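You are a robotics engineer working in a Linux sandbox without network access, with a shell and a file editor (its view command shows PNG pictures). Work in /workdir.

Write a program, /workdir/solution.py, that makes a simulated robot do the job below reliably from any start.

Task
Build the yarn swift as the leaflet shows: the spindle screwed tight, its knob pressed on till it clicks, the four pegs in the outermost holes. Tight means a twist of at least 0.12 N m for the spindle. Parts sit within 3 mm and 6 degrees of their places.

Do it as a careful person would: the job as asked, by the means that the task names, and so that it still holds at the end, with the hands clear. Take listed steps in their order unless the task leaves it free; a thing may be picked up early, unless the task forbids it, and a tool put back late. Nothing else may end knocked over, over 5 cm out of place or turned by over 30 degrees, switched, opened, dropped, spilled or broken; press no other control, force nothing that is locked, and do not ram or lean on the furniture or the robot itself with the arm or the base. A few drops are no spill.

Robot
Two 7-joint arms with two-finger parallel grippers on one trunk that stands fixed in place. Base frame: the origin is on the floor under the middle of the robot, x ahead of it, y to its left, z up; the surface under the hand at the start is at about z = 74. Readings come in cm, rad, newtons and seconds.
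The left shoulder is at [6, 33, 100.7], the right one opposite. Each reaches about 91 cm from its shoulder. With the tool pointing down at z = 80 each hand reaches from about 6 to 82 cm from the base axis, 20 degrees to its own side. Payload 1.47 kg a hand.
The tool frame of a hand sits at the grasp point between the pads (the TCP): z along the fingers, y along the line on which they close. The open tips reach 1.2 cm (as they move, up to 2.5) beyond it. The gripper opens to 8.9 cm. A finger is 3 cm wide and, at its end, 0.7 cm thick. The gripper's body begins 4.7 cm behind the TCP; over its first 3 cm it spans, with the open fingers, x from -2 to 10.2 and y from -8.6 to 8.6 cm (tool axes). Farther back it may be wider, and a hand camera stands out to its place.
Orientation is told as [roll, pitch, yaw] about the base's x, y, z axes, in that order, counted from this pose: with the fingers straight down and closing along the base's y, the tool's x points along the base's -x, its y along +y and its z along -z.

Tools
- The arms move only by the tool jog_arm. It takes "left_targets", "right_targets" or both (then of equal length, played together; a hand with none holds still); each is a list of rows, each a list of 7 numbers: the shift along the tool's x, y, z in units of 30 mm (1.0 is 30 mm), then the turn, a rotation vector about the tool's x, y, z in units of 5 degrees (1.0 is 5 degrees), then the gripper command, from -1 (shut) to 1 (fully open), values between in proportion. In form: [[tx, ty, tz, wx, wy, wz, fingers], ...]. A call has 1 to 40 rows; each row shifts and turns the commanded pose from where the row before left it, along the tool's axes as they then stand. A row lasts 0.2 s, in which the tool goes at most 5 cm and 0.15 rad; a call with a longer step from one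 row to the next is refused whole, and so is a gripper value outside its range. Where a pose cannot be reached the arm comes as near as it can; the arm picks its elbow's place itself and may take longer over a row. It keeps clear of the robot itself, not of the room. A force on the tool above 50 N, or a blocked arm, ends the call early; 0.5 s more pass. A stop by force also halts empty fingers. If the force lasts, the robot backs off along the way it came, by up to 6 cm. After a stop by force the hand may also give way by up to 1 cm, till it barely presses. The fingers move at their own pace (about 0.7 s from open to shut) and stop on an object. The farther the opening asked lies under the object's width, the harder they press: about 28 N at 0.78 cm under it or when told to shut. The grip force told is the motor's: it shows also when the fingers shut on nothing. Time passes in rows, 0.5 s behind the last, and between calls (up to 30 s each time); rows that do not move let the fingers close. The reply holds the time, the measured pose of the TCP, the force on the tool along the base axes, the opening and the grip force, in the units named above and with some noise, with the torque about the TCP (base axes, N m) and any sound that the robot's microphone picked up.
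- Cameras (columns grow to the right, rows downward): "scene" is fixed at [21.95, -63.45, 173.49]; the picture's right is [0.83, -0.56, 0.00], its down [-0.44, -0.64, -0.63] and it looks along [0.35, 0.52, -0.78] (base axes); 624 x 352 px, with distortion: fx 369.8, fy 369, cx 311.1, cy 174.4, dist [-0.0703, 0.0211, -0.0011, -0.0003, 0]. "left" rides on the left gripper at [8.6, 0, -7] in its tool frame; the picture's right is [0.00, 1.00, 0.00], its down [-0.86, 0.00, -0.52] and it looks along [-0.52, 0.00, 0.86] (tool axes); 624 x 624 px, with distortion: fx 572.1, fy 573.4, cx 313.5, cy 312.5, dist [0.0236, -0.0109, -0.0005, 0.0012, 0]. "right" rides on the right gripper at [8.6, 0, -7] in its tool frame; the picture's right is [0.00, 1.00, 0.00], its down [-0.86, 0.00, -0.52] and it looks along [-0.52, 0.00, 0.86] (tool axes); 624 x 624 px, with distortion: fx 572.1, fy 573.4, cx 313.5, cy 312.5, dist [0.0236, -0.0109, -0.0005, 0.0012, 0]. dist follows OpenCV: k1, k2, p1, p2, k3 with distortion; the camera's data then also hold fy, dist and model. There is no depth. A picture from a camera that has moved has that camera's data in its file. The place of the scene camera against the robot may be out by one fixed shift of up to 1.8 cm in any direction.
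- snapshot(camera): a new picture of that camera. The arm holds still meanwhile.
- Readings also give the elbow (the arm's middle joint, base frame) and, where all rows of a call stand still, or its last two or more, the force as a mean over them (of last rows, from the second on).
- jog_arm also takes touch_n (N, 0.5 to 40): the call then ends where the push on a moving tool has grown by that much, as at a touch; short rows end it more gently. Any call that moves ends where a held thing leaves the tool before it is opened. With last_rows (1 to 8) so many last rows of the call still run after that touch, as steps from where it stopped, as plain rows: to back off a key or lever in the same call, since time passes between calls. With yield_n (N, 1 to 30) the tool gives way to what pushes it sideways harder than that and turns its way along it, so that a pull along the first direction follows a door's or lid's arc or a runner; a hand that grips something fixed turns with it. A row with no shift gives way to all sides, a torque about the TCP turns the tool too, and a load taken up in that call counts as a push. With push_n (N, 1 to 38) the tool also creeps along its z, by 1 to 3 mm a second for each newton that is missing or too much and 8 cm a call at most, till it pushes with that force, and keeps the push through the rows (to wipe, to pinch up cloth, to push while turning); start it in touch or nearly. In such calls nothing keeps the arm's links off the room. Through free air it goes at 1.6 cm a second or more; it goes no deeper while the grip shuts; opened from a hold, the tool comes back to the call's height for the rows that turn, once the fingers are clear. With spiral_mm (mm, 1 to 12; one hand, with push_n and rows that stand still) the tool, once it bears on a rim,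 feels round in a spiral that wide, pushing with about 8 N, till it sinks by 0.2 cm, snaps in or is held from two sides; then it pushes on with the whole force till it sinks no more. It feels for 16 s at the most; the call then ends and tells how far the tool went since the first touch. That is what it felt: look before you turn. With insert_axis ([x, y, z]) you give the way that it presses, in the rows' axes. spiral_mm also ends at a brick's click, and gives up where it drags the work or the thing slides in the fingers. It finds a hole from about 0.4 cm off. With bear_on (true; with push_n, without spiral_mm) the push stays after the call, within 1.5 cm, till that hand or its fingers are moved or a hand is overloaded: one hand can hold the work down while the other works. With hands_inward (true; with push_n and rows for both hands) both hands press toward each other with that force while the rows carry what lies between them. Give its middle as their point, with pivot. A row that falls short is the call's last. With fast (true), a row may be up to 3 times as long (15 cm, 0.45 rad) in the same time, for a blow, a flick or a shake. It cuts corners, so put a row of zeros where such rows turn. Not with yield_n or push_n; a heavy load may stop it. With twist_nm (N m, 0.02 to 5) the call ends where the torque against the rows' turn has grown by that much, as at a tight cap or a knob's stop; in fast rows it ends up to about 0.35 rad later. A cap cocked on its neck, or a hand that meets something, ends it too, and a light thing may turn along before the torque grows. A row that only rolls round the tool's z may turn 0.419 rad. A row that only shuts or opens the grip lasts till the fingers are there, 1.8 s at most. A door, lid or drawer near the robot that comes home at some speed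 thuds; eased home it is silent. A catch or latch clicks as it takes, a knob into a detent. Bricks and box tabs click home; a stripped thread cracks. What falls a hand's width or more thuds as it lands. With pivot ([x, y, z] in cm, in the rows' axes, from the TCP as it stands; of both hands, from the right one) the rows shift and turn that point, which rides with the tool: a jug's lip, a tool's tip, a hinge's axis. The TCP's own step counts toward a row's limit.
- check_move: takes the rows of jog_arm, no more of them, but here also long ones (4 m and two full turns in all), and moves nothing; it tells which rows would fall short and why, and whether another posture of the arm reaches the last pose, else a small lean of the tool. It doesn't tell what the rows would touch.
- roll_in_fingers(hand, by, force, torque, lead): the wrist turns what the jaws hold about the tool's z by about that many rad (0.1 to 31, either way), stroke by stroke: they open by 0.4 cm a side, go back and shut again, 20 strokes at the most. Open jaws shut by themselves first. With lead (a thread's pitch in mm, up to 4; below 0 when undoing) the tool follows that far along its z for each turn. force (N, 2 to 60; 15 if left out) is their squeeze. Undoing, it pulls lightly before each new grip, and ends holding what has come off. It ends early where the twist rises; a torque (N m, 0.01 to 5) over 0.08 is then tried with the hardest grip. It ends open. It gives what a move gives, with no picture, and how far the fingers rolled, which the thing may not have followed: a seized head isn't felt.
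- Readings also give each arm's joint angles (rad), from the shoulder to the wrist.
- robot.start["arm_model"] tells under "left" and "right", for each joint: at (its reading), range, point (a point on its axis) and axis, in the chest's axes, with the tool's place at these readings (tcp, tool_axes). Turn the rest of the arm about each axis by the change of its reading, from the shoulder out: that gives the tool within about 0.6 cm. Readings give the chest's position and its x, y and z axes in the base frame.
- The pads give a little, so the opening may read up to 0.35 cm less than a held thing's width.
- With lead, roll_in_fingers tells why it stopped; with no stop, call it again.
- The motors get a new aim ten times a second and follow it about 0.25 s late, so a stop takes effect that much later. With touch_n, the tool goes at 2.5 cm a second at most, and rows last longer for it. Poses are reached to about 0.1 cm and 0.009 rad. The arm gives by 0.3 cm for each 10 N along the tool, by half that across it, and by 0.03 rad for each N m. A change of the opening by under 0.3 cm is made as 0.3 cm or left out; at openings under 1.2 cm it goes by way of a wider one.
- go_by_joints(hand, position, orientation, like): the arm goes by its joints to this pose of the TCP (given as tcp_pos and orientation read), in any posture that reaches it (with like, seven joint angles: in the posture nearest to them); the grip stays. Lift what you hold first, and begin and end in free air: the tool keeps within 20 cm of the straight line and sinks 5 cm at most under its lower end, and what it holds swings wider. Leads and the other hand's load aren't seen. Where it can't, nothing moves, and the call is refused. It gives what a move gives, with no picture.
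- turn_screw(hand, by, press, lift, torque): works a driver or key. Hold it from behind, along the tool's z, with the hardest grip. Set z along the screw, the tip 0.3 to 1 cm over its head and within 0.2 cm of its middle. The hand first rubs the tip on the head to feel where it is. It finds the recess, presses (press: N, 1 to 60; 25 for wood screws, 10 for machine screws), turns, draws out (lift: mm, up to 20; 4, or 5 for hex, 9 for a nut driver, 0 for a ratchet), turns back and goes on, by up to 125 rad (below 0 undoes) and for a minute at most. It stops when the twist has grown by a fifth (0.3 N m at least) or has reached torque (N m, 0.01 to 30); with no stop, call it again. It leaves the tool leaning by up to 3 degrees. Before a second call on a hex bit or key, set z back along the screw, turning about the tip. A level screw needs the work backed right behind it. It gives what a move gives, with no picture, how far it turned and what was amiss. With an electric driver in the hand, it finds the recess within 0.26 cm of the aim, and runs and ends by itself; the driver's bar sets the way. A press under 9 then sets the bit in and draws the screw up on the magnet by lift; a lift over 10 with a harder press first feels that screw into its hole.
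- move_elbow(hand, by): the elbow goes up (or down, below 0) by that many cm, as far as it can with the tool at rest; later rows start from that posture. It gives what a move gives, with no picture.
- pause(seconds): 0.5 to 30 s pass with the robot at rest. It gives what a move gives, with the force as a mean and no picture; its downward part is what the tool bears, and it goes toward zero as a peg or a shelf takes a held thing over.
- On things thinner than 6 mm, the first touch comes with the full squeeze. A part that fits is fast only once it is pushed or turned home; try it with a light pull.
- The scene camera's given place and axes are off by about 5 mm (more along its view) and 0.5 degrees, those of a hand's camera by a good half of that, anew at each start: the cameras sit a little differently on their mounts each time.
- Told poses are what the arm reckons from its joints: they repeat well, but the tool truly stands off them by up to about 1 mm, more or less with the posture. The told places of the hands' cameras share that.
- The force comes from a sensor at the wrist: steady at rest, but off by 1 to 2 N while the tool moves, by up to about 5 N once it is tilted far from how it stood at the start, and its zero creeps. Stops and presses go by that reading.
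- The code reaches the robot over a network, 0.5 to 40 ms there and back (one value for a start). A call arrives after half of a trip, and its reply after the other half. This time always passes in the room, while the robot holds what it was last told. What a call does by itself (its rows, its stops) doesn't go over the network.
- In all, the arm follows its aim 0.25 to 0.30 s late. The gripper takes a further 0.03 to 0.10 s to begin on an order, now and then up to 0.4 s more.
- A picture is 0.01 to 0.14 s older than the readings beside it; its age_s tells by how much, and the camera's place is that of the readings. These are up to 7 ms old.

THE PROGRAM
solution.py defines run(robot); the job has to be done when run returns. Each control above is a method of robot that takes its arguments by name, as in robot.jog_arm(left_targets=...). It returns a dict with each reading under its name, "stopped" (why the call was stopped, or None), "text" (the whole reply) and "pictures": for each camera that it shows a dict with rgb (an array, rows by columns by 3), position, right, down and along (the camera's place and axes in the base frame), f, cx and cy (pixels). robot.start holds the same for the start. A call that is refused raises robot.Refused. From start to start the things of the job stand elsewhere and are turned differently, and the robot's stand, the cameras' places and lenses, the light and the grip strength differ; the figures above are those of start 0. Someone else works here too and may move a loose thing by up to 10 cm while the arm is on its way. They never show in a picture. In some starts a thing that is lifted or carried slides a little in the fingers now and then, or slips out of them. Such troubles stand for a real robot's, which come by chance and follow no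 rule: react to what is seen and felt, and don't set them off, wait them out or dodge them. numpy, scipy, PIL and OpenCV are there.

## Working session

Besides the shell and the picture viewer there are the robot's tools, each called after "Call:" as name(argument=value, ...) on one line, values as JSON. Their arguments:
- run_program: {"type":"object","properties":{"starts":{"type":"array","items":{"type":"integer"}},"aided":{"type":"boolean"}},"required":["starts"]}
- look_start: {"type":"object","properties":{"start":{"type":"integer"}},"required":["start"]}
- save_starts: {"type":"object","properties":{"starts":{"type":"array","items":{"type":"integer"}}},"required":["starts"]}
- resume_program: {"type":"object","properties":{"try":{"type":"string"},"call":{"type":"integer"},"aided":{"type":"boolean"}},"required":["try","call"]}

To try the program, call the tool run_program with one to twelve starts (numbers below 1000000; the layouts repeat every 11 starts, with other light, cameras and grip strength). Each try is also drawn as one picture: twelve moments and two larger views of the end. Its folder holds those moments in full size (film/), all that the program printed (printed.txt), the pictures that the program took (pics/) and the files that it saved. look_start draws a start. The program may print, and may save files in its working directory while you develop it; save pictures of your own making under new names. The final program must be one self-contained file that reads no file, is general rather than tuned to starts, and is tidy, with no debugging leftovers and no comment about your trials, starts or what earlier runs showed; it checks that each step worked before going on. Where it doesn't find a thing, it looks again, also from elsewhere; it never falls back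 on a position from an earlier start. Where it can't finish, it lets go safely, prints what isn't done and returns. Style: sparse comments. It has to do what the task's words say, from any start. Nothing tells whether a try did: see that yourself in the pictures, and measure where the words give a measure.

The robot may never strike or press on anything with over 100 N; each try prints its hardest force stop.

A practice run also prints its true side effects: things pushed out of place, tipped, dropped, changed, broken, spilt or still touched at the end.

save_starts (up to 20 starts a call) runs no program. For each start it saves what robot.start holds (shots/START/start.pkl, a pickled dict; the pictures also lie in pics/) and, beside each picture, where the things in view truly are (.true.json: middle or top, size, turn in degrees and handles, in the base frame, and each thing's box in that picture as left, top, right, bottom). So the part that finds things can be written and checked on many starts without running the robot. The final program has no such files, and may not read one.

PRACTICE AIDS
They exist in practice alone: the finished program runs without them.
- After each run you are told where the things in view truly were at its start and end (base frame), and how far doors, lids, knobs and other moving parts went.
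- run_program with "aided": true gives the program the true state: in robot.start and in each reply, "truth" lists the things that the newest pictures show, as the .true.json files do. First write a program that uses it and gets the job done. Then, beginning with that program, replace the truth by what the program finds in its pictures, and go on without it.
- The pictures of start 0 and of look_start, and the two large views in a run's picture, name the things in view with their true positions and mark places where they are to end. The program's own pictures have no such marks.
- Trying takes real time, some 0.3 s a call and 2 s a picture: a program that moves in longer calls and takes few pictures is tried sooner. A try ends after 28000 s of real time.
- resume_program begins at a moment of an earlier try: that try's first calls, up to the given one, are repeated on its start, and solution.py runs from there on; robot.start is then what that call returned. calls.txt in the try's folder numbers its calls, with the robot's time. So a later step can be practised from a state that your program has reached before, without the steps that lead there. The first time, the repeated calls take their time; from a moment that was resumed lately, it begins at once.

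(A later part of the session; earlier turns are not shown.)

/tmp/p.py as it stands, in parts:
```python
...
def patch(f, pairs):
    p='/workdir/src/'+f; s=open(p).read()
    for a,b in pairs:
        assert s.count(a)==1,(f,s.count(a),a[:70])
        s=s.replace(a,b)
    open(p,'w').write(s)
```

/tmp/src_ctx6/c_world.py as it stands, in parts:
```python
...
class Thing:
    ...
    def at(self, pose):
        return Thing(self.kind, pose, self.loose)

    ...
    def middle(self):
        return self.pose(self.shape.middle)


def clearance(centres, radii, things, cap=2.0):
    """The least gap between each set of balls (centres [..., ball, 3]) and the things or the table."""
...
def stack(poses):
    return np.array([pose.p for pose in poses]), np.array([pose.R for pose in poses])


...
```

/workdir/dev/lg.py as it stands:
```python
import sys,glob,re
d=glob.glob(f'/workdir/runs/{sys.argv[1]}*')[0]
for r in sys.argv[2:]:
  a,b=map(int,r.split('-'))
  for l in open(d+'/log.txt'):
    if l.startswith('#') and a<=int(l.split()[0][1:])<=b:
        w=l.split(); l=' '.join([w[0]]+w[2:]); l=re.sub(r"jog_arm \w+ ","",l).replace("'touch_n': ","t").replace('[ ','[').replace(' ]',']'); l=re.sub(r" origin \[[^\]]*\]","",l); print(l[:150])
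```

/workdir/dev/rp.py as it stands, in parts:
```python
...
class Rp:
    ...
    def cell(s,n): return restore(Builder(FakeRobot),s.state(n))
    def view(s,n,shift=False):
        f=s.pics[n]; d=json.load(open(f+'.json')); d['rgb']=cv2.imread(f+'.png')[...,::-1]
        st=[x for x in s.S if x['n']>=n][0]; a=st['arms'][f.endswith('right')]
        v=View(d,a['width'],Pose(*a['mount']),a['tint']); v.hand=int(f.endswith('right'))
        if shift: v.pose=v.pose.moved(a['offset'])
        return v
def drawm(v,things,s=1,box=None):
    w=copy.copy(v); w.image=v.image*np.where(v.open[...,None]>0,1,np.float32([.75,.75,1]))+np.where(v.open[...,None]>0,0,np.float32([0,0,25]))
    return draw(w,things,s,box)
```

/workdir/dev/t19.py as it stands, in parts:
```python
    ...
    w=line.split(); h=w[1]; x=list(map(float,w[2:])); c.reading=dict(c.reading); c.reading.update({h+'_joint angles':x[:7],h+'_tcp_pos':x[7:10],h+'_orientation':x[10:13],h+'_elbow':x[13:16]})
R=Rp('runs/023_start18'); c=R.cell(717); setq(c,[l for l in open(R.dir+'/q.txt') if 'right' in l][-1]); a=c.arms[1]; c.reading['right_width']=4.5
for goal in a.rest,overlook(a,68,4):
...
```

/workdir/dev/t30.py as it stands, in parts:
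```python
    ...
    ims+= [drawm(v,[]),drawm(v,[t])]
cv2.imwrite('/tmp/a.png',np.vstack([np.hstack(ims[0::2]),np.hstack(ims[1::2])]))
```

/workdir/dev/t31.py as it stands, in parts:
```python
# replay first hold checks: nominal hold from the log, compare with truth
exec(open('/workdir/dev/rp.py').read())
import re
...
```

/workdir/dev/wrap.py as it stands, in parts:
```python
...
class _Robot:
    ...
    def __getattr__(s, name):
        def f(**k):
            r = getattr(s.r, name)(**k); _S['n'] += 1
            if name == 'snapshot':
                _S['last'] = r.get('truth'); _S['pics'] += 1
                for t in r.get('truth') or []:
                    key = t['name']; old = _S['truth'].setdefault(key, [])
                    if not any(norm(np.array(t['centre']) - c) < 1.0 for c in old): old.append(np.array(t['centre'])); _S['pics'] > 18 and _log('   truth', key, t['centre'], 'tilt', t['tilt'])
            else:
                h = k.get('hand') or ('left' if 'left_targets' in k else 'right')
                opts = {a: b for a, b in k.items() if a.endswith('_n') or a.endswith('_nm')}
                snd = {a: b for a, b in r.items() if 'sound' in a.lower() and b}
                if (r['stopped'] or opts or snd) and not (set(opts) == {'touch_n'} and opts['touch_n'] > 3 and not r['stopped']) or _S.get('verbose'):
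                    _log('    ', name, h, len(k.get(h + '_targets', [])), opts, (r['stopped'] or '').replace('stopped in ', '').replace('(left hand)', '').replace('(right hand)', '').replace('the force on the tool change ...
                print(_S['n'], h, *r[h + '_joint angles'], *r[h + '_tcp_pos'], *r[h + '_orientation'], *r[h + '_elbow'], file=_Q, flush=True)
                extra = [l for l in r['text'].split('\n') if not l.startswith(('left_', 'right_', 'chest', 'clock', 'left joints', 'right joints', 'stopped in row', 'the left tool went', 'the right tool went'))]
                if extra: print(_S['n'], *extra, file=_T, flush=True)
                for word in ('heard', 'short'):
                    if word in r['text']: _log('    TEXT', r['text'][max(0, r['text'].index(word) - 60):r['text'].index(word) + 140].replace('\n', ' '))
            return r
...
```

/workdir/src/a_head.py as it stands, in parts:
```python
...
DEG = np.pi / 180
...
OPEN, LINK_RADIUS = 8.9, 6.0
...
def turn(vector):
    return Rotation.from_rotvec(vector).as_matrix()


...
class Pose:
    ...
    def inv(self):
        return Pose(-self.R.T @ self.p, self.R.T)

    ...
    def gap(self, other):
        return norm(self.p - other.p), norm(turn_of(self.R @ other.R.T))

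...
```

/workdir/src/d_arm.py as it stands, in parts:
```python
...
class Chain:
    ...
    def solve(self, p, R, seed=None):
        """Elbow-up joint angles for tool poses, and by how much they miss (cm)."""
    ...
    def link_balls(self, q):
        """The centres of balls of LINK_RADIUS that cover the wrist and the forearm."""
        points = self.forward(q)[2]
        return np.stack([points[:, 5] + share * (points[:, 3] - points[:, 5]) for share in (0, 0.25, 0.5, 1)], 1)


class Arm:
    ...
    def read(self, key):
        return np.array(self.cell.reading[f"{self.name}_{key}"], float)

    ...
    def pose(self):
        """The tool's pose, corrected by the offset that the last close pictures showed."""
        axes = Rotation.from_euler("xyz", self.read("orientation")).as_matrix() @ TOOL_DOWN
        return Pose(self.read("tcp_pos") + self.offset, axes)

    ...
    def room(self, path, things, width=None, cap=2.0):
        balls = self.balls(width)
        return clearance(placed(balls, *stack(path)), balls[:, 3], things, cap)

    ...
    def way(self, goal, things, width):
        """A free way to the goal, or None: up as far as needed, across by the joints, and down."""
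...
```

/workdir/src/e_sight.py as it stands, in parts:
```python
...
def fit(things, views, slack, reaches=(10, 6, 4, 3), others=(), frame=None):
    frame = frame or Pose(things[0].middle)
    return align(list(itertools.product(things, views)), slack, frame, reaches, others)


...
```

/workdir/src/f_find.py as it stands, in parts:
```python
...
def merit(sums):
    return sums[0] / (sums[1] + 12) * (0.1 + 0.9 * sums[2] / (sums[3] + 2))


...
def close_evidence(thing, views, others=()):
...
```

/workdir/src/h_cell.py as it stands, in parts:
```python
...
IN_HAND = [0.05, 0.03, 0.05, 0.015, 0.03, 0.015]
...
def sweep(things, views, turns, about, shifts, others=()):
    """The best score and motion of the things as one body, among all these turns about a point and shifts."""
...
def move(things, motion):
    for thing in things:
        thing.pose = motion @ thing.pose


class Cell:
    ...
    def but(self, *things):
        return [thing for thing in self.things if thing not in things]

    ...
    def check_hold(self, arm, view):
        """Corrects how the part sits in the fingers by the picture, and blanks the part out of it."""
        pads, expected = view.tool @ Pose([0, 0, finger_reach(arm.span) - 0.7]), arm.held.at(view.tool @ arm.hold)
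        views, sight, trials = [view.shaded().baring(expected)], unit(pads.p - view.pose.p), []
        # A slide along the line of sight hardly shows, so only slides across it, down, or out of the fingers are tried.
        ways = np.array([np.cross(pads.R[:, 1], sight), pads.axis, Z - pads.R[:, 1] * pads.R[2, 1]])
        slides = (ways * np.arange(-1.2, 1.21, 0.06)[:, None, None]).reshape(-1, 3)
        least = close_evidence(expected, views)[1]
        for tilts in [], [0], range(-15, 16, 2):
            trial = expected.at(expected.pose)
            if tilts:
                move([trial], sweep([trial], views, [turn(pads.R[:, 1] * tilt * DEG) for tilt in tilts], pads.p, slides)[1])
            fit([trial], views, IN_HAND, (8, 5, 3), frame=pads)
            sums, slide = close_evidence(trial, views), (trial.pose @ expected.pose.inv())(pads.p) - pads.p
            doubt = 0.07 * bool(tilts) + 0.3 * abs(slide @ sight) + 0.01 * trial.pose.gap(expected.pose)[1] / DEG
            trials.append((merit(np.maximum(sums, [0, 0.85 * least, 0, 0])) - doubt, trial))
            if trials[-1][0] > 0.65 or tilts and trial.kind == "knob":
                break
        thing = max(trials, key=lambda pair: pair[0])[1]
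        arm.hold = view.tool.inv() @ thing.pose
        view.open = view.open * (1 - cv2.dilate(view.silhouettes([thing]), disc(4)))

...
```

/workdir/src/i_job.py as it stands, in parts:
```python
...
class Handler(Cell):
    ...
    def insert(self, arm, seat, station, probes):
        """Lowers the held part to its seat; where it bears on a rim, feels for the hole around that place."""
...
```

```bash
cd /workdir && python3 - <<'E'
import sys; sys.path.insert(0,'/tmp'); from p import patch
patch('h_cell.py',[('''        for tilts in [], [0], range(-15, 16, 2):
            trial = expected.at(expected.pose)
            if tilts:
                move([trial], sweep([trial], views, [turn(pads.R[:, 1] * tilt * DEG) for tilt in tilts], pads.p, slides)[1])
            fit([trial], views, IN_HAND, (8, 5, 3), frame=pads)
            sums, slide = close_evidence(trial, views), (trial.pose @ expected.pose.inv())(pads.p) - pads.p
            doubt = 0.07 * bool(tilts) + 0.3 * abs(slide @ sight) + 0.01 * trial.pose.gap(expected.pose)[1] / DEG
            trials.append((merit(np.maximum(sums, [0, 0.85 * least, 0, 0])) - doubt, trial))
            if trials[-1][0] > 0.65 or tilts and trial.kind == "knob":
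                break
''','''        for doubt, axis, most in (0.0, X, 0), (0.1, X, 0), (0.18, X, 7), (0.24, Y, 20):
            trial = expected.at(expected.pose)
            if doubt:
                turns = [turn(pads.R @ axis * tilt * DEG) for tilt in range(-most, most + 1, 2)]
                move([trial], sweep([trial], views, turns, pads.p, slides)[1])
            fit([trial], views, IN_HAND, (8, 5, 3), frame=pads)
            sums, slide = close_evidence(trial, views), (trial.pose @ expected.pose.inv())(pads.p) - pads.p
            trials.append((merit(np.maximum(sums, [0, 0.85 * least, 0, 0])) - doubt - 0.3 * abs(slide @ sight), trial))
            if trials[-1][0] > 0.65 or doubt and trial.kind == "knob":
                break
''')])
E
(OMP_NUM_THREADS=1 python3 dev/t31.py 026 > /tmp/o1 2>&1 &  OMP_NUM_THREADS=1 python3 dev/t31.py 028 > /tmp/o2 2>&1; wait); cat /tmp/o1 /tmp/o2 | grep -v knob | cut -c1-160;  python3 dev/lg.py 028_start32 355-369 | cut -c1-170
```

```text
start24 607 spindle nom [-0.04 -0.02 -0.1 ] old [ 0.05 -0.02 -0.31] new [-0.04 -0.02 -0.22] tilt [103.1 102.9 102.7] 103.0
start24 750 washer nom [-0.16 -0.07 -0.3 ] old [-0.15 -0.07 -0.19] new [-0.09 -0.07 -0.24] tilt [0.2 0.1 0.1] 3.0
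start24 752 washer nom [-0.11 -0.04 -0.13] old [-0.09 -0.04 -0.13] new [-0.09 -0.04 -0.13] tilt [0.4 0.3 0.3] 3.0
start24 988 peg nom [-0.16 -0.01 -0.38] old [-0.29  0.01  0.02] new [-0.15 -0.   -0.22] tilt [0.1 1.  0.3] 1.0
start25 50 spindle nom [0.36 0.12 0.13] old [0.25 0.13 0.03] new [0.26 0.13 0.03] tilt [102.7 102.4 102.3] 102.0
start25 70 spindle nom [0.24 0.13 0.03] old [0.06 0.13 0.04] new [ 0.14  0.13 -0.06] tilt [102.9 102.6 102.7] 102.0
start25 120 spindle nom [ 0.23  0.06 -0.02] old [-0.08  0.06  0.17] new [ 0.13  0.06 -0.08] tilt [102.9 102.9 104. ] 104.0
start25 304 white arm nom [0.2  0.   0.22] old [ 0.03 -0.    0.1 ] new [0.03 0.   0.06] tilt [0.5 0.3 0.2] 1.0
start25 506 peg nom [0.14 0.08 0.15] old [-0.28  0.08  0.43] new [0.05 0.08 0.07] tilt [0.2 0.2 0.3] 0.0
start34 134 spindle nom [ 0.03  0.07 -0.17] old [ 0.03  0.07 -0.16] new [ 0.03  0.06 -0.04] tilt [0.4 0.6 0.9] 1.0
start34 413 peg nom [-0.19 -0.19  0.04] old [-0.21 -0.14  0.21] new [-0.2  -0.14  0.2 ] tilt [0.4 0.8 0.8] 1.0
172 [0.18 0.18 0.17] [11 11  8]
start26 271 hub disc nom [-0.29  0.03 -0.05] old [-0.19  0.04  0.05] new [-0.19  0.04  0.05] tilt [0.  0.1 0.3] 1.0
start27 117 spindle nom [ 0.1   0.08 -0.12] old [0.09 0.08 0.08] new [0.08 0.09 0.11] tilt [0.3 0.3 0.4] 0.0
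start27 263 hub disc nom [0.07 0.06 0.17] old [-0.03  0.05 -0.01] new [-0.07  0.06  0.05] tilt [0.2 0.4 0.2] 2.0
start27 265 hub disc nom [ 0.05 -0.01 -0.02] old [-0.26 -0.01  0.34] new [ 0.06 -0.   -0.  ] tilt [0.3 8.1 0.7] 2.0
start29 222 hub disc nom [ 0.01 -0.08  0.02] old [ 0.   -0.08  0.02] new [ 0.   -0.08  0.02] tilt [0.2 0.2 0.2] 8.0
start29 224 hub disc nom [ 0.   -0.05  0.09] old [ 0.   -0.04  0.09] new [-0.   -0.04  0.1 ] tilt [0.3 0.5 0.5] 8.0
start29 364 peg nom [ 0.1  -0.04  0.08] old [-0.79 -0.05  0.91] new [ 0.05 -0.04  0.03] tilt [0.4 1.2 0.1] 0.0
start30 239 hub disc nom [-0.21 -0.05  0.02] old [-0.23 -0.05  0.18] new [-0.2  -0.05  0.14] tilt [0.2 2.6 0.2] 0.0
start31 219 white arm nom [-0.18  0.04 -0.36] old [ 0.01  0.03 -0.12] new [-0.01  0.02 -0.14] tilt [0.1 0.8 0.6] 2.0
start32 99 spindle nom [-0.04 -0.02 -0.12] old [-0.04  0.    0.18] new [-0.04 -0.    0.18] tilt [0.2 0.7 0.6] 2.0
start32 367 peg nom [ 0.    0.32 -0.24] old [-0.    0.32 -0.25] new [-0.01  0.06 -0.13] tilt [0.4 0.5 4.7] 4.0
start32 369 peg nom [-0.03  0.26 -0.29] old [-2.31  0.26 -0.88] new [-0.07  0.01 -0.13] tilt [ 0.1 32.8  4.7] 4.0
start32 371 peg nom [-1.84  0.46 -0.91] old [-1.87  0.46 -0.95] new [-1.88  0.46 -0.95] tilt [0.1 0.3 0.3] 31.0
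start32 373 peg nom [-1.86  0.42 -0.94] old [-1.87  0.42 -0.94] new [-1.87  0.42 -0.94] tilt [0.3 0.2 0.2] 31.0
start32 397 peg nom [ 0.13 -0.02  0.13] old [-0.09 -0.02  0.04] new [-0.06 -0.02 -0.03] tilt [92.1 92.5 91.8] 93.0
start32 417 peg nom [ 0.2   0.03 -0.14] old [-0.06  0.03  0.15] new [ 0.01  0.03 -0.07] tilt [0.2 0.8 0.2] 1.0
248 [0.17 0.18 0.16] [15 15 10]
#355 truth skein peg [76.0, 18.3, 84.3] tilt 0
#355 inspect left 1 offset [-0.02 -0.08 0.04] peg q0.64 at [75.89 18.29 84.29] |err [-0.11 -0.01 -0.01] tilt 0.5/0
#355 BRING peg [75.42 -17.16 80.17] 1
#355 plan peg 0.2 right w2.0 c0.0 lean14u yaw-165 -> blue arm goal
#360 inspect right 2 offset [-0.03 0.12 0.07] peg q0.88 at [75.44 -17.17 80.18] |err [-0.16 0.03 0.08] tilt 0.6/0
#360 plan peg -1.3 right w2.0 c0.0 lean14u yaw-165 -> blue arm goal
#365 taken w 1.85 grip 27.7
#367 truth skein peg [58.8, 11.8, 90.5] tilt 4
#367 hold peg mid [-0.01 -0. -0.] rot [0. -0.1 0.] q0.29 |err [0.18 -0.27 0.24] tilt 0.5/4
#369 truth skein peg [53.9, 18.2, 86.5] tilt 4
#369 hold peg mid [-2.29 0. -0.6] rot [-0. -32.7 -0.] q0.68 |err [-1.55 -1.93 0.25] tilt 32.8/4
#369 inspect right 2 offset [-0.07 0.03 0.07] foot |err [-0.17 -0.01 -0.02] tilt 0.2/0 dyaw -0.4
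#369 aim shift [-0.01 -0.01 -0.]
```

```bash
cd /workdir && awk '$1>=436 && $1<=449' runs/028_start31/q.txt | cut -c1-150; cat > dev/t32.py <<'E'
exec(open('/workdir/dev/rp.py').read())
R=Rp('runs/028_start31'); c=R.cell(449); Q={int(l.split()[0]):np.array(l.split()[2:],float) for l in open(R.dir+'/q.txt')}
arm=c.arms[1]; arm.offset=np.zeros(3)
def put(n):
    q=Q[n]; c.reading=dict(c.reading); c.reading.update({'right_joint angles':q[:7],'right_tcp_pos':q[7:10],'right_orientation':q[10:13],'right_width':1.3})
put(446); goal=arm.pose; put(445); things=c.but(arm.held)
print([(t.kind,t.middle) for t in c.rotor]); c0=R.cell(439); print([(t.kind,t.middle,t.pose.yaw/DEG) for t in c0.rotor[:2]])
things=[t for t in c0.things if not (t.kind=='peg' and t.middle[2]<77)]
path=arm.way(goal,things,1.3)
q=arm.read('joint angles')
for p in [arm.pose]+path:
    q=arm.chain.solve(*stack([p]),seed=q)[0][0]
    r=[(round(float(arm.room([p],[t],1.3,5)[0]),1),t.kind) for t in things]
    print(p.p,p.axis,sorted(r)[:2],round(float(clearance(arm.chain.link_balls(q[None]),LINK_RADIUS,things,9)[0]),1),q)
cv2.imwrite('/tmp/a.png',np.hstack([drawm(R.view(n),[]) for n in (437,439,447)]))
E
OMP_NUM_THREADS=1 python3 dev/t32.py; sed -n '/^def hand_balls/,/^def placed/p' src/c_world.py src/b_shapes.py; grep -n "def clearance" -A14 src/c_world.py
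```

```text
436 right -0.304 0.061 0.26 2.314 0.813 0.672 -1.726 54.68 -28.11 88.76 -0.002 0.55 -2.089 12.9 -33.8 129.59
438 right -0.19 0.099 0.386 2.498 1.148 0.412 -1.909 49.42 -21.08 81.92 -0.002 0.55 -2.089 13.99 -32.51 129.39
440 right -0.194 0.101 0.387 2.498 1.176 0.41 -1.943 49.54 -21.14 81.9 0.007 0.56 -2.086 13.99 -32.6 129.41
441 right -0.19 0.099 0.384 2.498 1.15 0.408 -1.906 49.5 -21.24 81.91 -0.002 0.55 -2.098 14.0 -32.51 129.41
442 right -0.168 0.265 0.426 2.421 1.302 0.304 -2.053 50.58 -19.18 78.2 -0.004 0.559 -2.098 18.5 -32.9 127.71
443 right -0.159 0.274 0.422 2.416 1.283 0.295 -2.032 50.72 -19.13 78.07 -0.002 0.549 -2.096 18.71 -32.89 127.6
444 right -0.159 0.274 0.422 2.416 1.283 0.293 -2.033 50.72 -19.14 78.06 -0.002 0.549 -2.096 18.71 -32.89 127.6
445 right -0.152 0.185 0.403 2.443 1.185 0.344 -1.915 50.62 -19.2 80.55 -0.002 0.549 -2.096 16.29 -32.49 128.59
446 right -0.293 0.515 0.113 1.696 0.681 1.709 0.681 50.99 -24.92 92.08 -0.01 -1.045 2.106 24.3 -37.89 123.58
448 right -0.154 0.681 0.175 1.595 0.749 1.538 0.77 54.9 -15.67 87.02 0.005 -1.04 2.087 28.29 -35.5 120.2
[('blue arm', array([64.96, -2.98, 80.18])), ('white arm', array([64.96, -2.98, 80.18])), ('peg', array([76.42,  7.48, 84.33])), ('peg', array([54.41,  8.39, 84.34])), ('peg', array([ 75.5 , -14.33,  84.41])), ('crank pin', array([60.56, -7.05, 82.68])), ('crank grip', array([60.56, -7.05, 83.48]))]
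[('blue arm', array([64.98, -3.06, 80.18]), np.float64(-45.797936914724104)), ('white arm', array([64.98, -3.06, 80.18]), np.float64(-135.7980160223336))]
[ 50.62 -19.2   80.55] [ 0.26  0.45 -0.85] [(-0.1, 'white arm'), (2.1, 'board')] 9.0 [-0.15  0.19  0.4   2.44  1.18  0.35 -1.91]
[ 50.3  -19.77  81.62] [ 0.26  0.45 -0.85] [(0.1, 'white arm'), (3.1, 'board')] 9.0 [-0.17  0.14  0.4   2.46  1.15  0.38 -1.88]
[ 49.97 -20.33  82.68] [ 0.26  0.45 -0.85] [(0.7, 'white arm'), (4.2, 'board')] 9.0 [-0.19  0.09  0.4   2.48  1.11  0.41 -1.85]
[ 49.97 -20.33  84.62] [ 0.26  0.45 -0.85] [(1.3, 'white arm'), (5.0, 'blue arm')] 9.0 [-0.2   0.03  0.4   2.49  1.05  0.45 -1.77]
[ 49.97 -20.33  86.55] [ 0.26  0.45 -0.85] [(3.0, 'white arm'), (5.0, 'blue arm')] 9.0 [-0.21 -0.02  0.4   2.49  0.99  0.5  -1.71]
[ 50.26 -19.92  86.71] [ 0.24  0.48 -0.85] [(2.9, 'white arm'), (5.0, 'blue arm')] 9.0 [-0.22 -0.    0.4   2.46  0.98  0.54 -1.63]
[ 50.54 -19.55  86.88] [ 0.22  0.5  -0.84] [(2.9, 'white arm'), (5.0, 'blue arm')] 9.0 [-0.23  0.01  0.39  2.44  0.97  0.58 -1.55]
[ 50.8  -19.22  87.06] [ 0.19  0.52 -0.83] [(2.8, 'white arm'), (5.0, 'blue arm')] 9.0 [-0.24  0.03  0.39  2.41  0.96  0.62 -1.47]
[ 51.04 -18.94  87.25] [ 0.17  0.55 -0.82] [(2.8, 'white arm'), (5.0, 'blue arm')] 9.0 [-0.25  0.05  0.39  2.38  0.95  0.67 -1.39]
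[ 51.27 -18.71  87.45] [ 0.15  0.57 -0.81] [(2.9, 'white arm'), (5.0, 'blue arm')] 9.0 [-0.27  0.07  0.39  2.36  0.94  0.7  -1.31]
[ 51.48 -18.51  87.65] [ 0.12  0.59 -0.8 ] [(3.0, 'white arm'), (5.0, 'blue arm')] 9.0 [-0.28  0.09  0.39  2.33  0.93  0.74 -1.22]
[ 51.68 -18.37  87.86] [ 0.1   0.6  -0.79] [(3.1, 'white arm'), (5.0, 'blue arm')] 9.0 [-0.29  0.11  0.39  2.3   0.92  0.78 -1.14]
[ 51.85 -18.26  88.07] [ 0.08  0.62 -0.78] [(3.2, 'white arm'), (5.0, 'blue arm')] 9.0 [-0.3   0.12  0.39  2.28  0.9   0.82 -1.06]
[ 52.01 -18.2   88.28] [ 0.05  0.64 -0.77] [(3.4, 'white arm'), (5.0, 'blue arm')] 9.0 [-0.31  0.14  0.39  2.25  0.89  0.86 -0.98]
[ 52.16 -18.18  88.49] [ 0.03  0.65 -0.76] [(3.5, 'white arm'), (5.0, 'blue arm')] 9.0 [-0.32  0.16  0.38  2.22  0.88  0.9  -0.9 ]
[ 52.28 -18.2   88.7 ] [ 0.01  0.67 -0.75] [(3.7, 'white arm'), (5.0, 'blue arm')] 9.0 [-0.33  0.18  0.38  2.2   0.86  0.94 -0.82]
[ 52.39 -18.26  88.91] [-0.02  0.68 -0.73] [(3.8, 'white arm'), (5.0, 'blue arm')] 9.0 [-0.34  0.2   0.38  2.17  0.85  0.98 -0.73]
[ 52.47 -18.36  89.11] [-0.04  0.69 -0.72] [(3.9, 'white arm'), (5.0, 'blue arm')] 9.0 [-0.35  0.22  0.38  2.15  0.84  1.02 -0.65]
[ 52.54 -18.5   89.31] [-0.06  0.7  -0.71] [(4.1, 'white arm'), (5.0, 'blue arm')] 9.0 [-0.36  0.24  0.38  2.12  0.82  1.05 -0.57]
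[ 52.59 -18.68  89.51] [-0.09  0.71 -0.7 ] [(4.3, 'white arm'), (5.0, 'blue arm')] 9.0 [-0.37  0.26  0.38  2.09  0.81  1.09 -0.49]
[ 52.61 -18.89  89.71] [-0.11  0.72 -0.68] [(4.5, 'white arm'), (5.0, 'blue arm')] 9.0 [-0.38  0.28  0.38  2.07  0.8   1.13 -0.41]
[ 52.62 -19.14  89.9 ] [-0.13  0.73 -0.67] [(4.6, 'white arm'), (5.0, 'blue arm')] 9.0 [-0.39  0.3   0.37  2.04  0.78  1.17 -0.32]
[ 52.61 -19.43  90.09] [-0.16  0.73 -0.66] [(4.6, 'white arm'), (5.0, 'blue arm')] 9.0 [-0.4   0.31  0.37  2.01  0.77  1.21 -0.24]
[ 52.57 -19.75  90.27] [-0.18  0.74 -0.65] [(4.8, 'white arm'), (5.0, 'blue arm')] 9.0 [-0.4   0.33  0.37  1.99  0.75  1.24 -0.16]
[ 52.52 -20.1   90.45] [-0.21  0.75 -0.63] [(5.0, 'blue arm'), (5.0, 'board')] 9.0 [-0.41  0.35  0.37  1.96  0.74  1.28 -0.07]
[ 52.45 -20.48  90.62] [-0.23  0.75 -0.62] [(5.0, 'blue arm'), (5.0, 'board')] 9.0 [-0.42  0.37  0.37  1.94  0.73  1.32  0.01]
[ 52.35 -20.89  90.79] [-0.25  0.75 -0.61] [(5.0, 'blue arm'), (5.0, 'board')] 9.0 [-0.43  0.39  0.36  1.91  0.71  1.36  0.09]
[ 52.24 -21.33  90.96] [-0.28  0.75 -0.6 ] [(5.0, 'blue arm'), (5.0, 'board')] 9.0 [-0.44  0.41  0.36  1.88  0.7   1.4   0.17]
[ 52.11 -21.79  91.13] [-0.3   0.76 -0.58] [(5.0, 'blue arm'), (5.0, 'board')] 9.0 [-0.44  0.43  0.36  1.86  0.68  1.43  0.26]
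[ 51.96 -22.28  91.29] [-0.32  0.76 -0.57] [(5.0, 'blue arm'), (5.0, 'board')] 9.0 [-0.45  0.45  0.36  1.83  0.67  1.47  0.34]
[ 51.79 -22.8   91.46] [-0.35  0.76 -0.55] [(5.0, 'blue arm'), (5.0, 'board')] 9.0 [-0.46  0.46  0.36  1.8   0.65  1.51  0.43]
[ 51.6  -23.34  91.62] [-0.37  0.76 -0.54] [(5.0, 'blue arm'), (5.0, 'board')] 9.0 [-0.46  0.48  0.35  1.78  0.64  1.55  0.51]
[ 51.39 -23.89  91.79] [-0.39  0.75 -0.53] [(5.0, 'blue arm'), (5.0, 'board')] 9.0 [-0.47  0.5   0.35  1.75  0.62  1.59  0.59]
[ 51.17 -24.47  91.95] [-0.42  0.75 -0.51] [(5.0, 'blue arm'), (5.0, 'board')] 9.0 [-0.48  0.52  0.35  1.73  0.61  1.62  0.68]
[ 50.99 -24.92  92.08] [-0.43  0.75 -0.5 ] [(5.0, 'blue arm'), (5.0, 'board')] 9.0 [-0.48  0.53  0.35  1.71  0.6   1.65  0.74]
[ 50.99 -24.92  92.08] [-0.43  0.75 -0.5 ] [(5.0, 'blue arm'), (5.0, 'board')] 9.0 [-0.48  0.53  0.35  1.71  0.6   1.65  0.74]
def hand_balls(width):
    """Balls (x, y, z, radius) that cover the hand in the tool frame; the fingers' come first."""
    y, z = width / 2, finger_reach(width)
    finger = [(x, y + 0.35, z - back, 0.35) for x in (-1.22, -0.6, 0, 0.6, 1.22) for back in np.arange(0.33, 4, 0.57)]
    finger += [(x, y + 0.35, z - 0.13, 0.13) for x in (-1.38, 1.38)]
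    finger += [(x, y + 0.95, z - back, 0.45) for x in (-0.4, 0.4) for back in (1.4, 2.1, 2.8, 3.5, 4.2)]
    hinge = np.array([y + 1.0, z - 4.8])
    knuckle = np.array([np.interp(width, [0, 4.4, 8.9], at) for at in ([4.7, 6.4, 8.0], [-4.3, -5.3, -6.8])])
    finger += [(x, *(hinge + share * ([2.0, -6.8] - hinge)), 0.7) for x in (-0.9, 0.9) for share in (0, 0.4)]
    finger += [(0, *(hinge + share * (knuckle - hinge)), 1.1) for share in (0.4, 0.7, 1)]
    body = [(x, y, -6.1, 1.7) for x in (-1.1, 1.1) for y in (-4.1, -2, 0, 2, 4.1)]
    body += [(0, y, -9.6, 3.5) for y in (-2.7, 0, 2.7)] + [(0, y, -13.8, 4.2) for y in (-1.9, 1.9)]
    body += [(0, 0, z, 4.7) for z in (-17.5, -21.5, -25.5)]
    body += [(9.0, 0, -8.1, 2.7), (6.3, 0, -10.0, 1.4), (4.5, 0, -11.2, 1.4), (-4.3, 0, -10.2, 2.9)]
    finger = np.array(finger)
    return np.concatenate([finger, finger * [1, -1, 1, 1], body])


def placed(balls, p, R):
26:def clearance(centres, radii, things, cap=2.0):
27-    """The least gap between each set of balls (centres [..., ball, 3]) and the things or the table."""
28-    radii = np.broadcast_to(radii, centres.shape[:-1])
29-    gap = np.minimum(centres[..., 2] - TABLE - radii, cap)
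30-    flat = centres.reshape(-1, 3)
31-    low, high = flat.min(0) - radii.max() - cap, flat.max(0) + radii.max() + cap
32-    for thing in things:
33-        box = thing.pose(thing.shape.corners)
34-        if (box.min(0) > high).any() or (box.max(0) < low).any():
35-            continue
36-        near = centres[..., 2] - radii - box[:, 2].max() < gap
37-        local = thing.pose.local(centres[near])
38-        gap[near] = np.minimum(gap[near], thing.shape.distance(local) - radii[near])
39-    return gap.min(-1)
40-
```

```bash
cd /workdir && cat > dev/t33.py <<'E'
exec(open('/workdir/dev/rp.py').read())
R=Rp('runs/028_start27'); c=R.cell(440)
print([n for n in R.pics if 424<n<442])
for t in c.things: 
    if not t.loose: print(t.kind,t.pose.p,t.pose.yaw/DEG,t.pose(t.shape.corners).min(0),t.pose(t.shape.corners).max(0))
cv2.imwrite('/tmp/a.png',np.hstack([drawm(R.view(n),[]) for n in R.pics if 424<n<433]))
E
OMP_NUM_THREADS=1 python3 dev/t33.py; sed -n '/^SHAPES/,/^}/p' src/b_shapes.py; sed -n 1,25p src/c_world.py; sed -n 40,78p src/c_world.py; grep -n "^[A-Z_, ]* = " src/a_head.py src/b_shapes.py
```

```text
[440, 438, 435, 432, 430, 427]
board [64.94 12.07 74.  ] -0.013873447917034905 [ 47.93 -28.94  72.99] [81.95 53.07 74.9 ]
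long rack [ 75.43 -15.38  74.9 ] 89.98612602994676 [ 73.65 -26.63  74.9 ] [77.21 -4.13 76.9 ]
short rack [74.94 35.82 74.9 ] 89.98612602994676 [73.17 30.37 74.9 ] [76.72 41.27 76.9 ]
dowel [74.95 47.47 74.9 ] -0.013873447917034905 [74.6  47.12 74.9 ] [75.3  47.82 76.  ]
rail [63.43 -5.13 74.9 ] -0.013873447917034905 [61.03 -5.63 74.9 ] [65.83 -4.63 75.5 ]
rail [63.43 -7.73 74.9 ] -0.013873447917034905 [61.03 -8.23 74.9 ] [65.83 -7.23 75.5 ]
rail [ 63.43 -14.33  74.9 ] -0.013873447917034905 [ 61.03 -14.83  74.9 ] [ 65.83 -13.83  75.5 ]
rail [ 63.43 -16.53  74.9 ] -0.013873447917034905 [ 61.03 -17.03  74.9 ] [ 65.83 -16.03  75.5 ]
leaflet [83.08 12.11 74.  ] -0.08190926121355194 [83.04 -8.92 74.  ] [102.41  33.11 100.51]
SHAPES = {
    "foot": lap_bar(23, 3.6, 2.4, "dark", True, 0.4),
    "cross foot": lap_bar(23, 3.6, 2.4, "wood", False, 0.45),
    "blue arm": lap_bar(34, 3, 1.8, "blue", True, 0.73, ARM_HOLES),
    "white arm": lap_bar(34, 3, 1.8, "white", False, 0.73, ARM_HOLES + [CRANK_HOLE]),
    "washer": ring(2.07, 0.73, 0.8, "white"),
    "hub disc": ring(1.7, 0.73, 0.8, "yellow"),
    "spindle": Lathe([(0, 0), (0.27, 0), (0.37, 0.12), (0.37, 2.0), (1.5, 2.0), (1.5, 3.13), (1.43, 3.2), (0.7, 3.2),
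                      (0.7, 6.55), (0.58, 6.7), (0.45, 6.7), (0.45, 7.6), (0.35, 7.7), (0, 7.7)],
                     ["steel"] * 3 + ["wood"] * 11),
    "knob": Lathe([(0, 1.2), (0.48, 1.2), (0.48, 0)] + dome(1.4, 0.9, 2.27, 10), "green"),
    "peg": Lathe([(0, 0), (0.38, 0), (0.5, 0.15), (0.5, 1.5), (1.2, 1.5), (1.2, 1.9), (0.65, 2.45)]
                 + dome(1.0, 8.6, 2.43, 9), ["wood"] * 7 + ["pink"] * 9),
    "crank pin": Lathe([(0, 0), (0.38, 0), (0.5, 0.15), (0.5, 1.5), (0.9, 1.5), (0.9, 2.1), (0.4, 2.1), (0.4, 6.05),
                        (0.3, 6.2), (0, 6.2)], "wood"),
    "crank grip": Lathe([(0.46, 0), (0.8, 0), (1.05, 0.8), (1.05, 2.8), (0.8, 3.6), (0.46, 3.6)], "red"),
    "board": Prism([(-17, -1), (17, -1), (17, 0.9), (-17, 0.9)], 82, "grey", spacing=1.0),
    "long rack": block(22.5, 3.55, 2, "dark", [(x, 0.54, 0, 2) for x in (-9.45, -3.15, 3.15, 9.45)]),
    "short rack": block(10.9, 3.55, 2, "dark", [(3.75, 0.54, 0, 2), (-3.75, 0.45, 0, 2)]),
    "rail": block(4.8, 1, 0.6, "dark"),
    "dowel": Lathe([(0, 0), (0.35, 0), (0.35, 1.1), (0, 1.1)], "dark"),
    "leaflet": Prism([(0, 0), (19.3, 0), (14, 26.5), (13.5, 26.5)], 42, "white", spacing=1.0),
}


# ---------------------------------------------------------------- things and room

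class Trouble(Exception):
    """A step did not go as planned; the message tells what was seen or felt."""


class Moved(Trouble):
    """The swift was found away from where it had been."""


class Thing:
    def __init__(self, kind, pose, loose=True, shape=None):
        self.kind, self.shape, self.pose, self.loose = kind, shape or SHAPES[kind], pose, loose
        self.entry, self.station = 0.0, None

    def at(self, pose):
        return Thing(self.kind, pose, self.loose)

    @property
    def middle(self):
        return self.pose(self.shape.middle)




def finger_reach(width):
    """How far the fingertips stand beyond the TCP."""
    return np.sqrt(5.5 ** 2 - (width / 2 - 0.9) ** 2) - 2.94


@functools.lru_cache(None)
def hand_balls(width):
    """Balls (x, y, z, radius) that cover the hand in the tool frame; the fingers' come first."""
    y, z = width / 2, finger_reach(width)
    finger = [(x, y + 0.35, z - back, 0.35) for x in (-1.22, -0.6, 0, 0.6, 1.22) for back in np.arange(0.33, 4, 0.57)]
    finger += [(x, y + 0.35, z - 0.13, 0.13) for x in (-1.38, 1.38)]
    finger += [(x, y + 0.95, z - back, 0.45) for x in (-0.4, 0.4) for back in (1.4, 2.1, 2.8, 3.5, 4.2)]
    hinge = np.array([y + 1.0, z - 4.8])
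    knuckle = np.array([np.interp(width, [0, 4.4, 8.9], at) for at in ([4.7, 6.4, 8.0], [-4.3, -5.3, -6.8])])
    finger += [(x, *(hinge + share * ([2.0, -6.8] - hinge)), 0.7) for x in (-0.9, 0.9) for share in (0, 0.4)]
    finger += [(0, *(hinge + share * (knuckle - hinge)), 1.1) for share in (0.4, 0.7, 1)]
    body = [(x, y, -6.1, 1.7) for x in (-1.1, 1.1) for y in (-4.1, -2, 0, 2, 4.1)]
    body += [(0, y, -9.6, 3.5) for y in (-2.7, 0, 2.7)] + [(0, y, -13.8, 4.2) for y in (-1.9, 1.9)]
    body += [(0, 0, z, 4.7) for z in (-17.5, -21.5, -25.5)]
    body += [(9.0, 0, -8.1, 2.7), (6.3, 0, -10.0, 1.4), (4.5, 0, -11.2, 1.4), (-4.3, 0, -10.2, 2.9)]
    finger = np.array(finger)
    return np.concatenate([finger, finger * [1, -1, 1, 1], body])


def placed(balls, p, R):
    """The centres of balls that ride with many tool poses."""
    return p[:, None] + balls[..., :3] @ R.transpose(0, 2, 1)


def stack(poses):
    return np.array([pose.p for pose in poses]), np.array([pose.R for pose in poses])


def line(start, end, step=1.0, step_turn=0.08):
    distance, twist = start.gap(end)
    count = int(max(1, np.ceil(distance / step), np.ceil(twist / step_turn)))
    return [start.toward(end, (i + 1) / count) for i in range(count)]
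src/a_head.py:12:DEG = np.pi / 180
src/a_head.py:13:X, Y, Z = np.eye(3)
src/a_head.py:14:TOOL_DOWN = np.diag([-1.0, 1.0, -1.0])
src/a_head.py:15:TABLE, BOARD_TOP, ABOVE_PEGS = 74.0, 74.9, 85.3
src/a_head.py:16:TABLE_MIDDLE, TABLE_HALF = np.array([65.0, 0.0]), np.array([36.0, 66.0])
src/a_head.py:17:OPEN, LINK_RADIUS = 8.9, 6.0
src/a_head.py:18:LIKELY, SURE = 0.3, 0.55
src/a_head.py:109:CAMERA = Pose([8.64, 0, -7], turn(-Y * np.arcsin(0.51716)) @ turn(Z * np.pi / 2))
src/b_shapes.py:7:    CELL = 0.025
src/b_shapes.py:171:COLOURS = {
src/b_shapes.py:183:PAINTS = list(COLOURS)
src/b_shapes.py:184:PEG_HOLE, CRANK_HOLE, KNOB_CENTRE = 15.5, 6.0, 0.9 * Z
src/b_shapes.py:185:ARM_HOLES = [side * (PEG_HOLE - 3 * i) for side in (-1, 1) for i in range(3)]
src/b_shapes.py:186:SHAPES = {
src/b_shapes.py:209:FIXTURES = [("long rack", 10.5, -27.45, 90), ("short rack", 10, 23.75, 90), ("dowel", 10, 35.4, 0)]Traceback (most recent call last):
  File "/workdir/dev/t33.py", line 6, in <module>
    cv2.imwrite('/tmp/a.png',np.hstack([drawm(R.view(n),[]) for n in R.pics if 424<n<433]))
                                              ~~~~~~^^^
  File "<string>", line 16, in view
IndexError: list index out of range
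```

View /tmp/a.png

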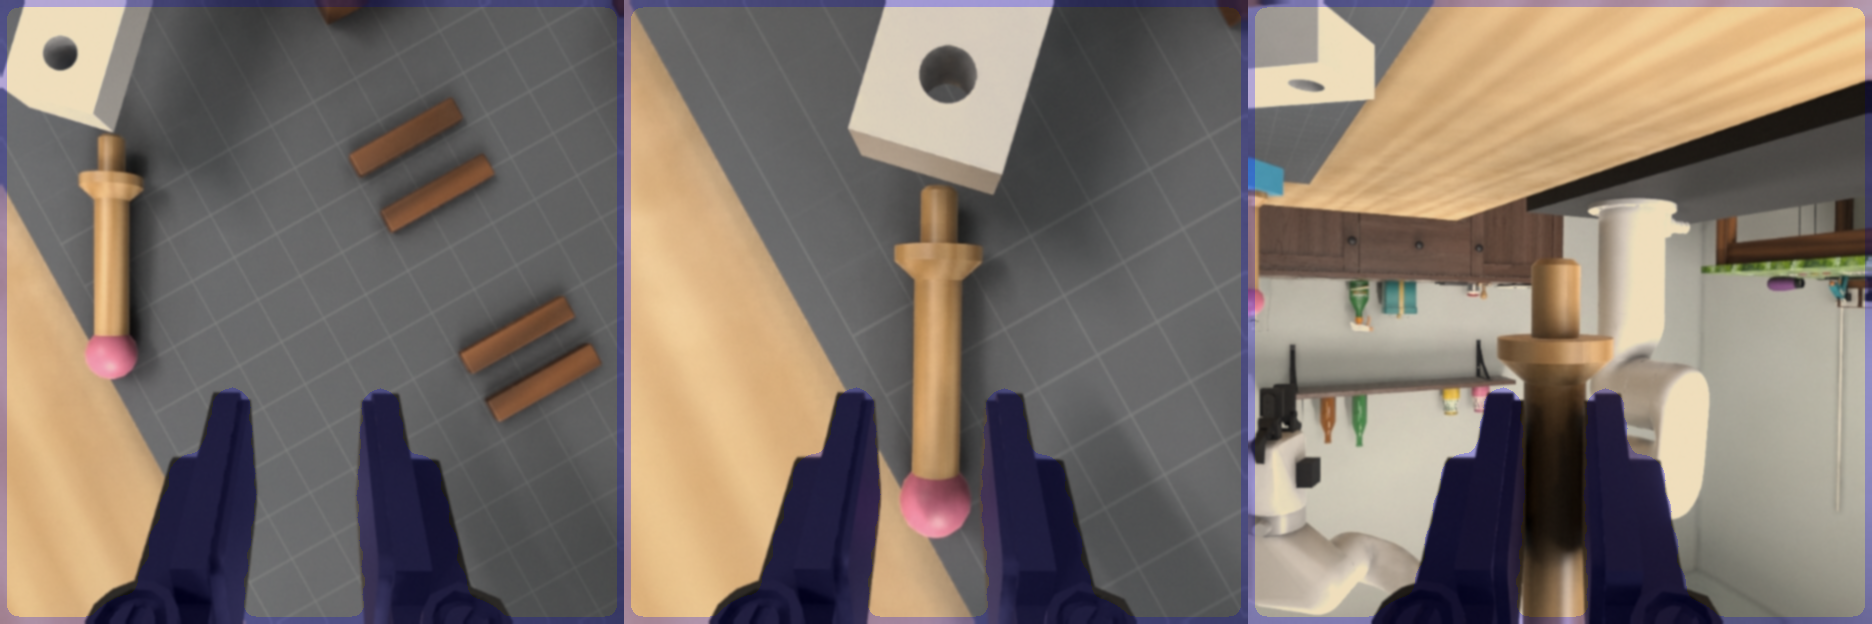

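```bash
cd /workdir && sed -i "s/st=\[x for x in s.S if x\['n'\]>=n\]\[0\]; a=/st=([x for x in s.S if x['n']>=n]+s.S[-1:])[0]; a=/" dev/rp.py && OMP_NUM_THREADS=1 python3 dev/t33.py >/dev/null
```

```text
(no output)
```

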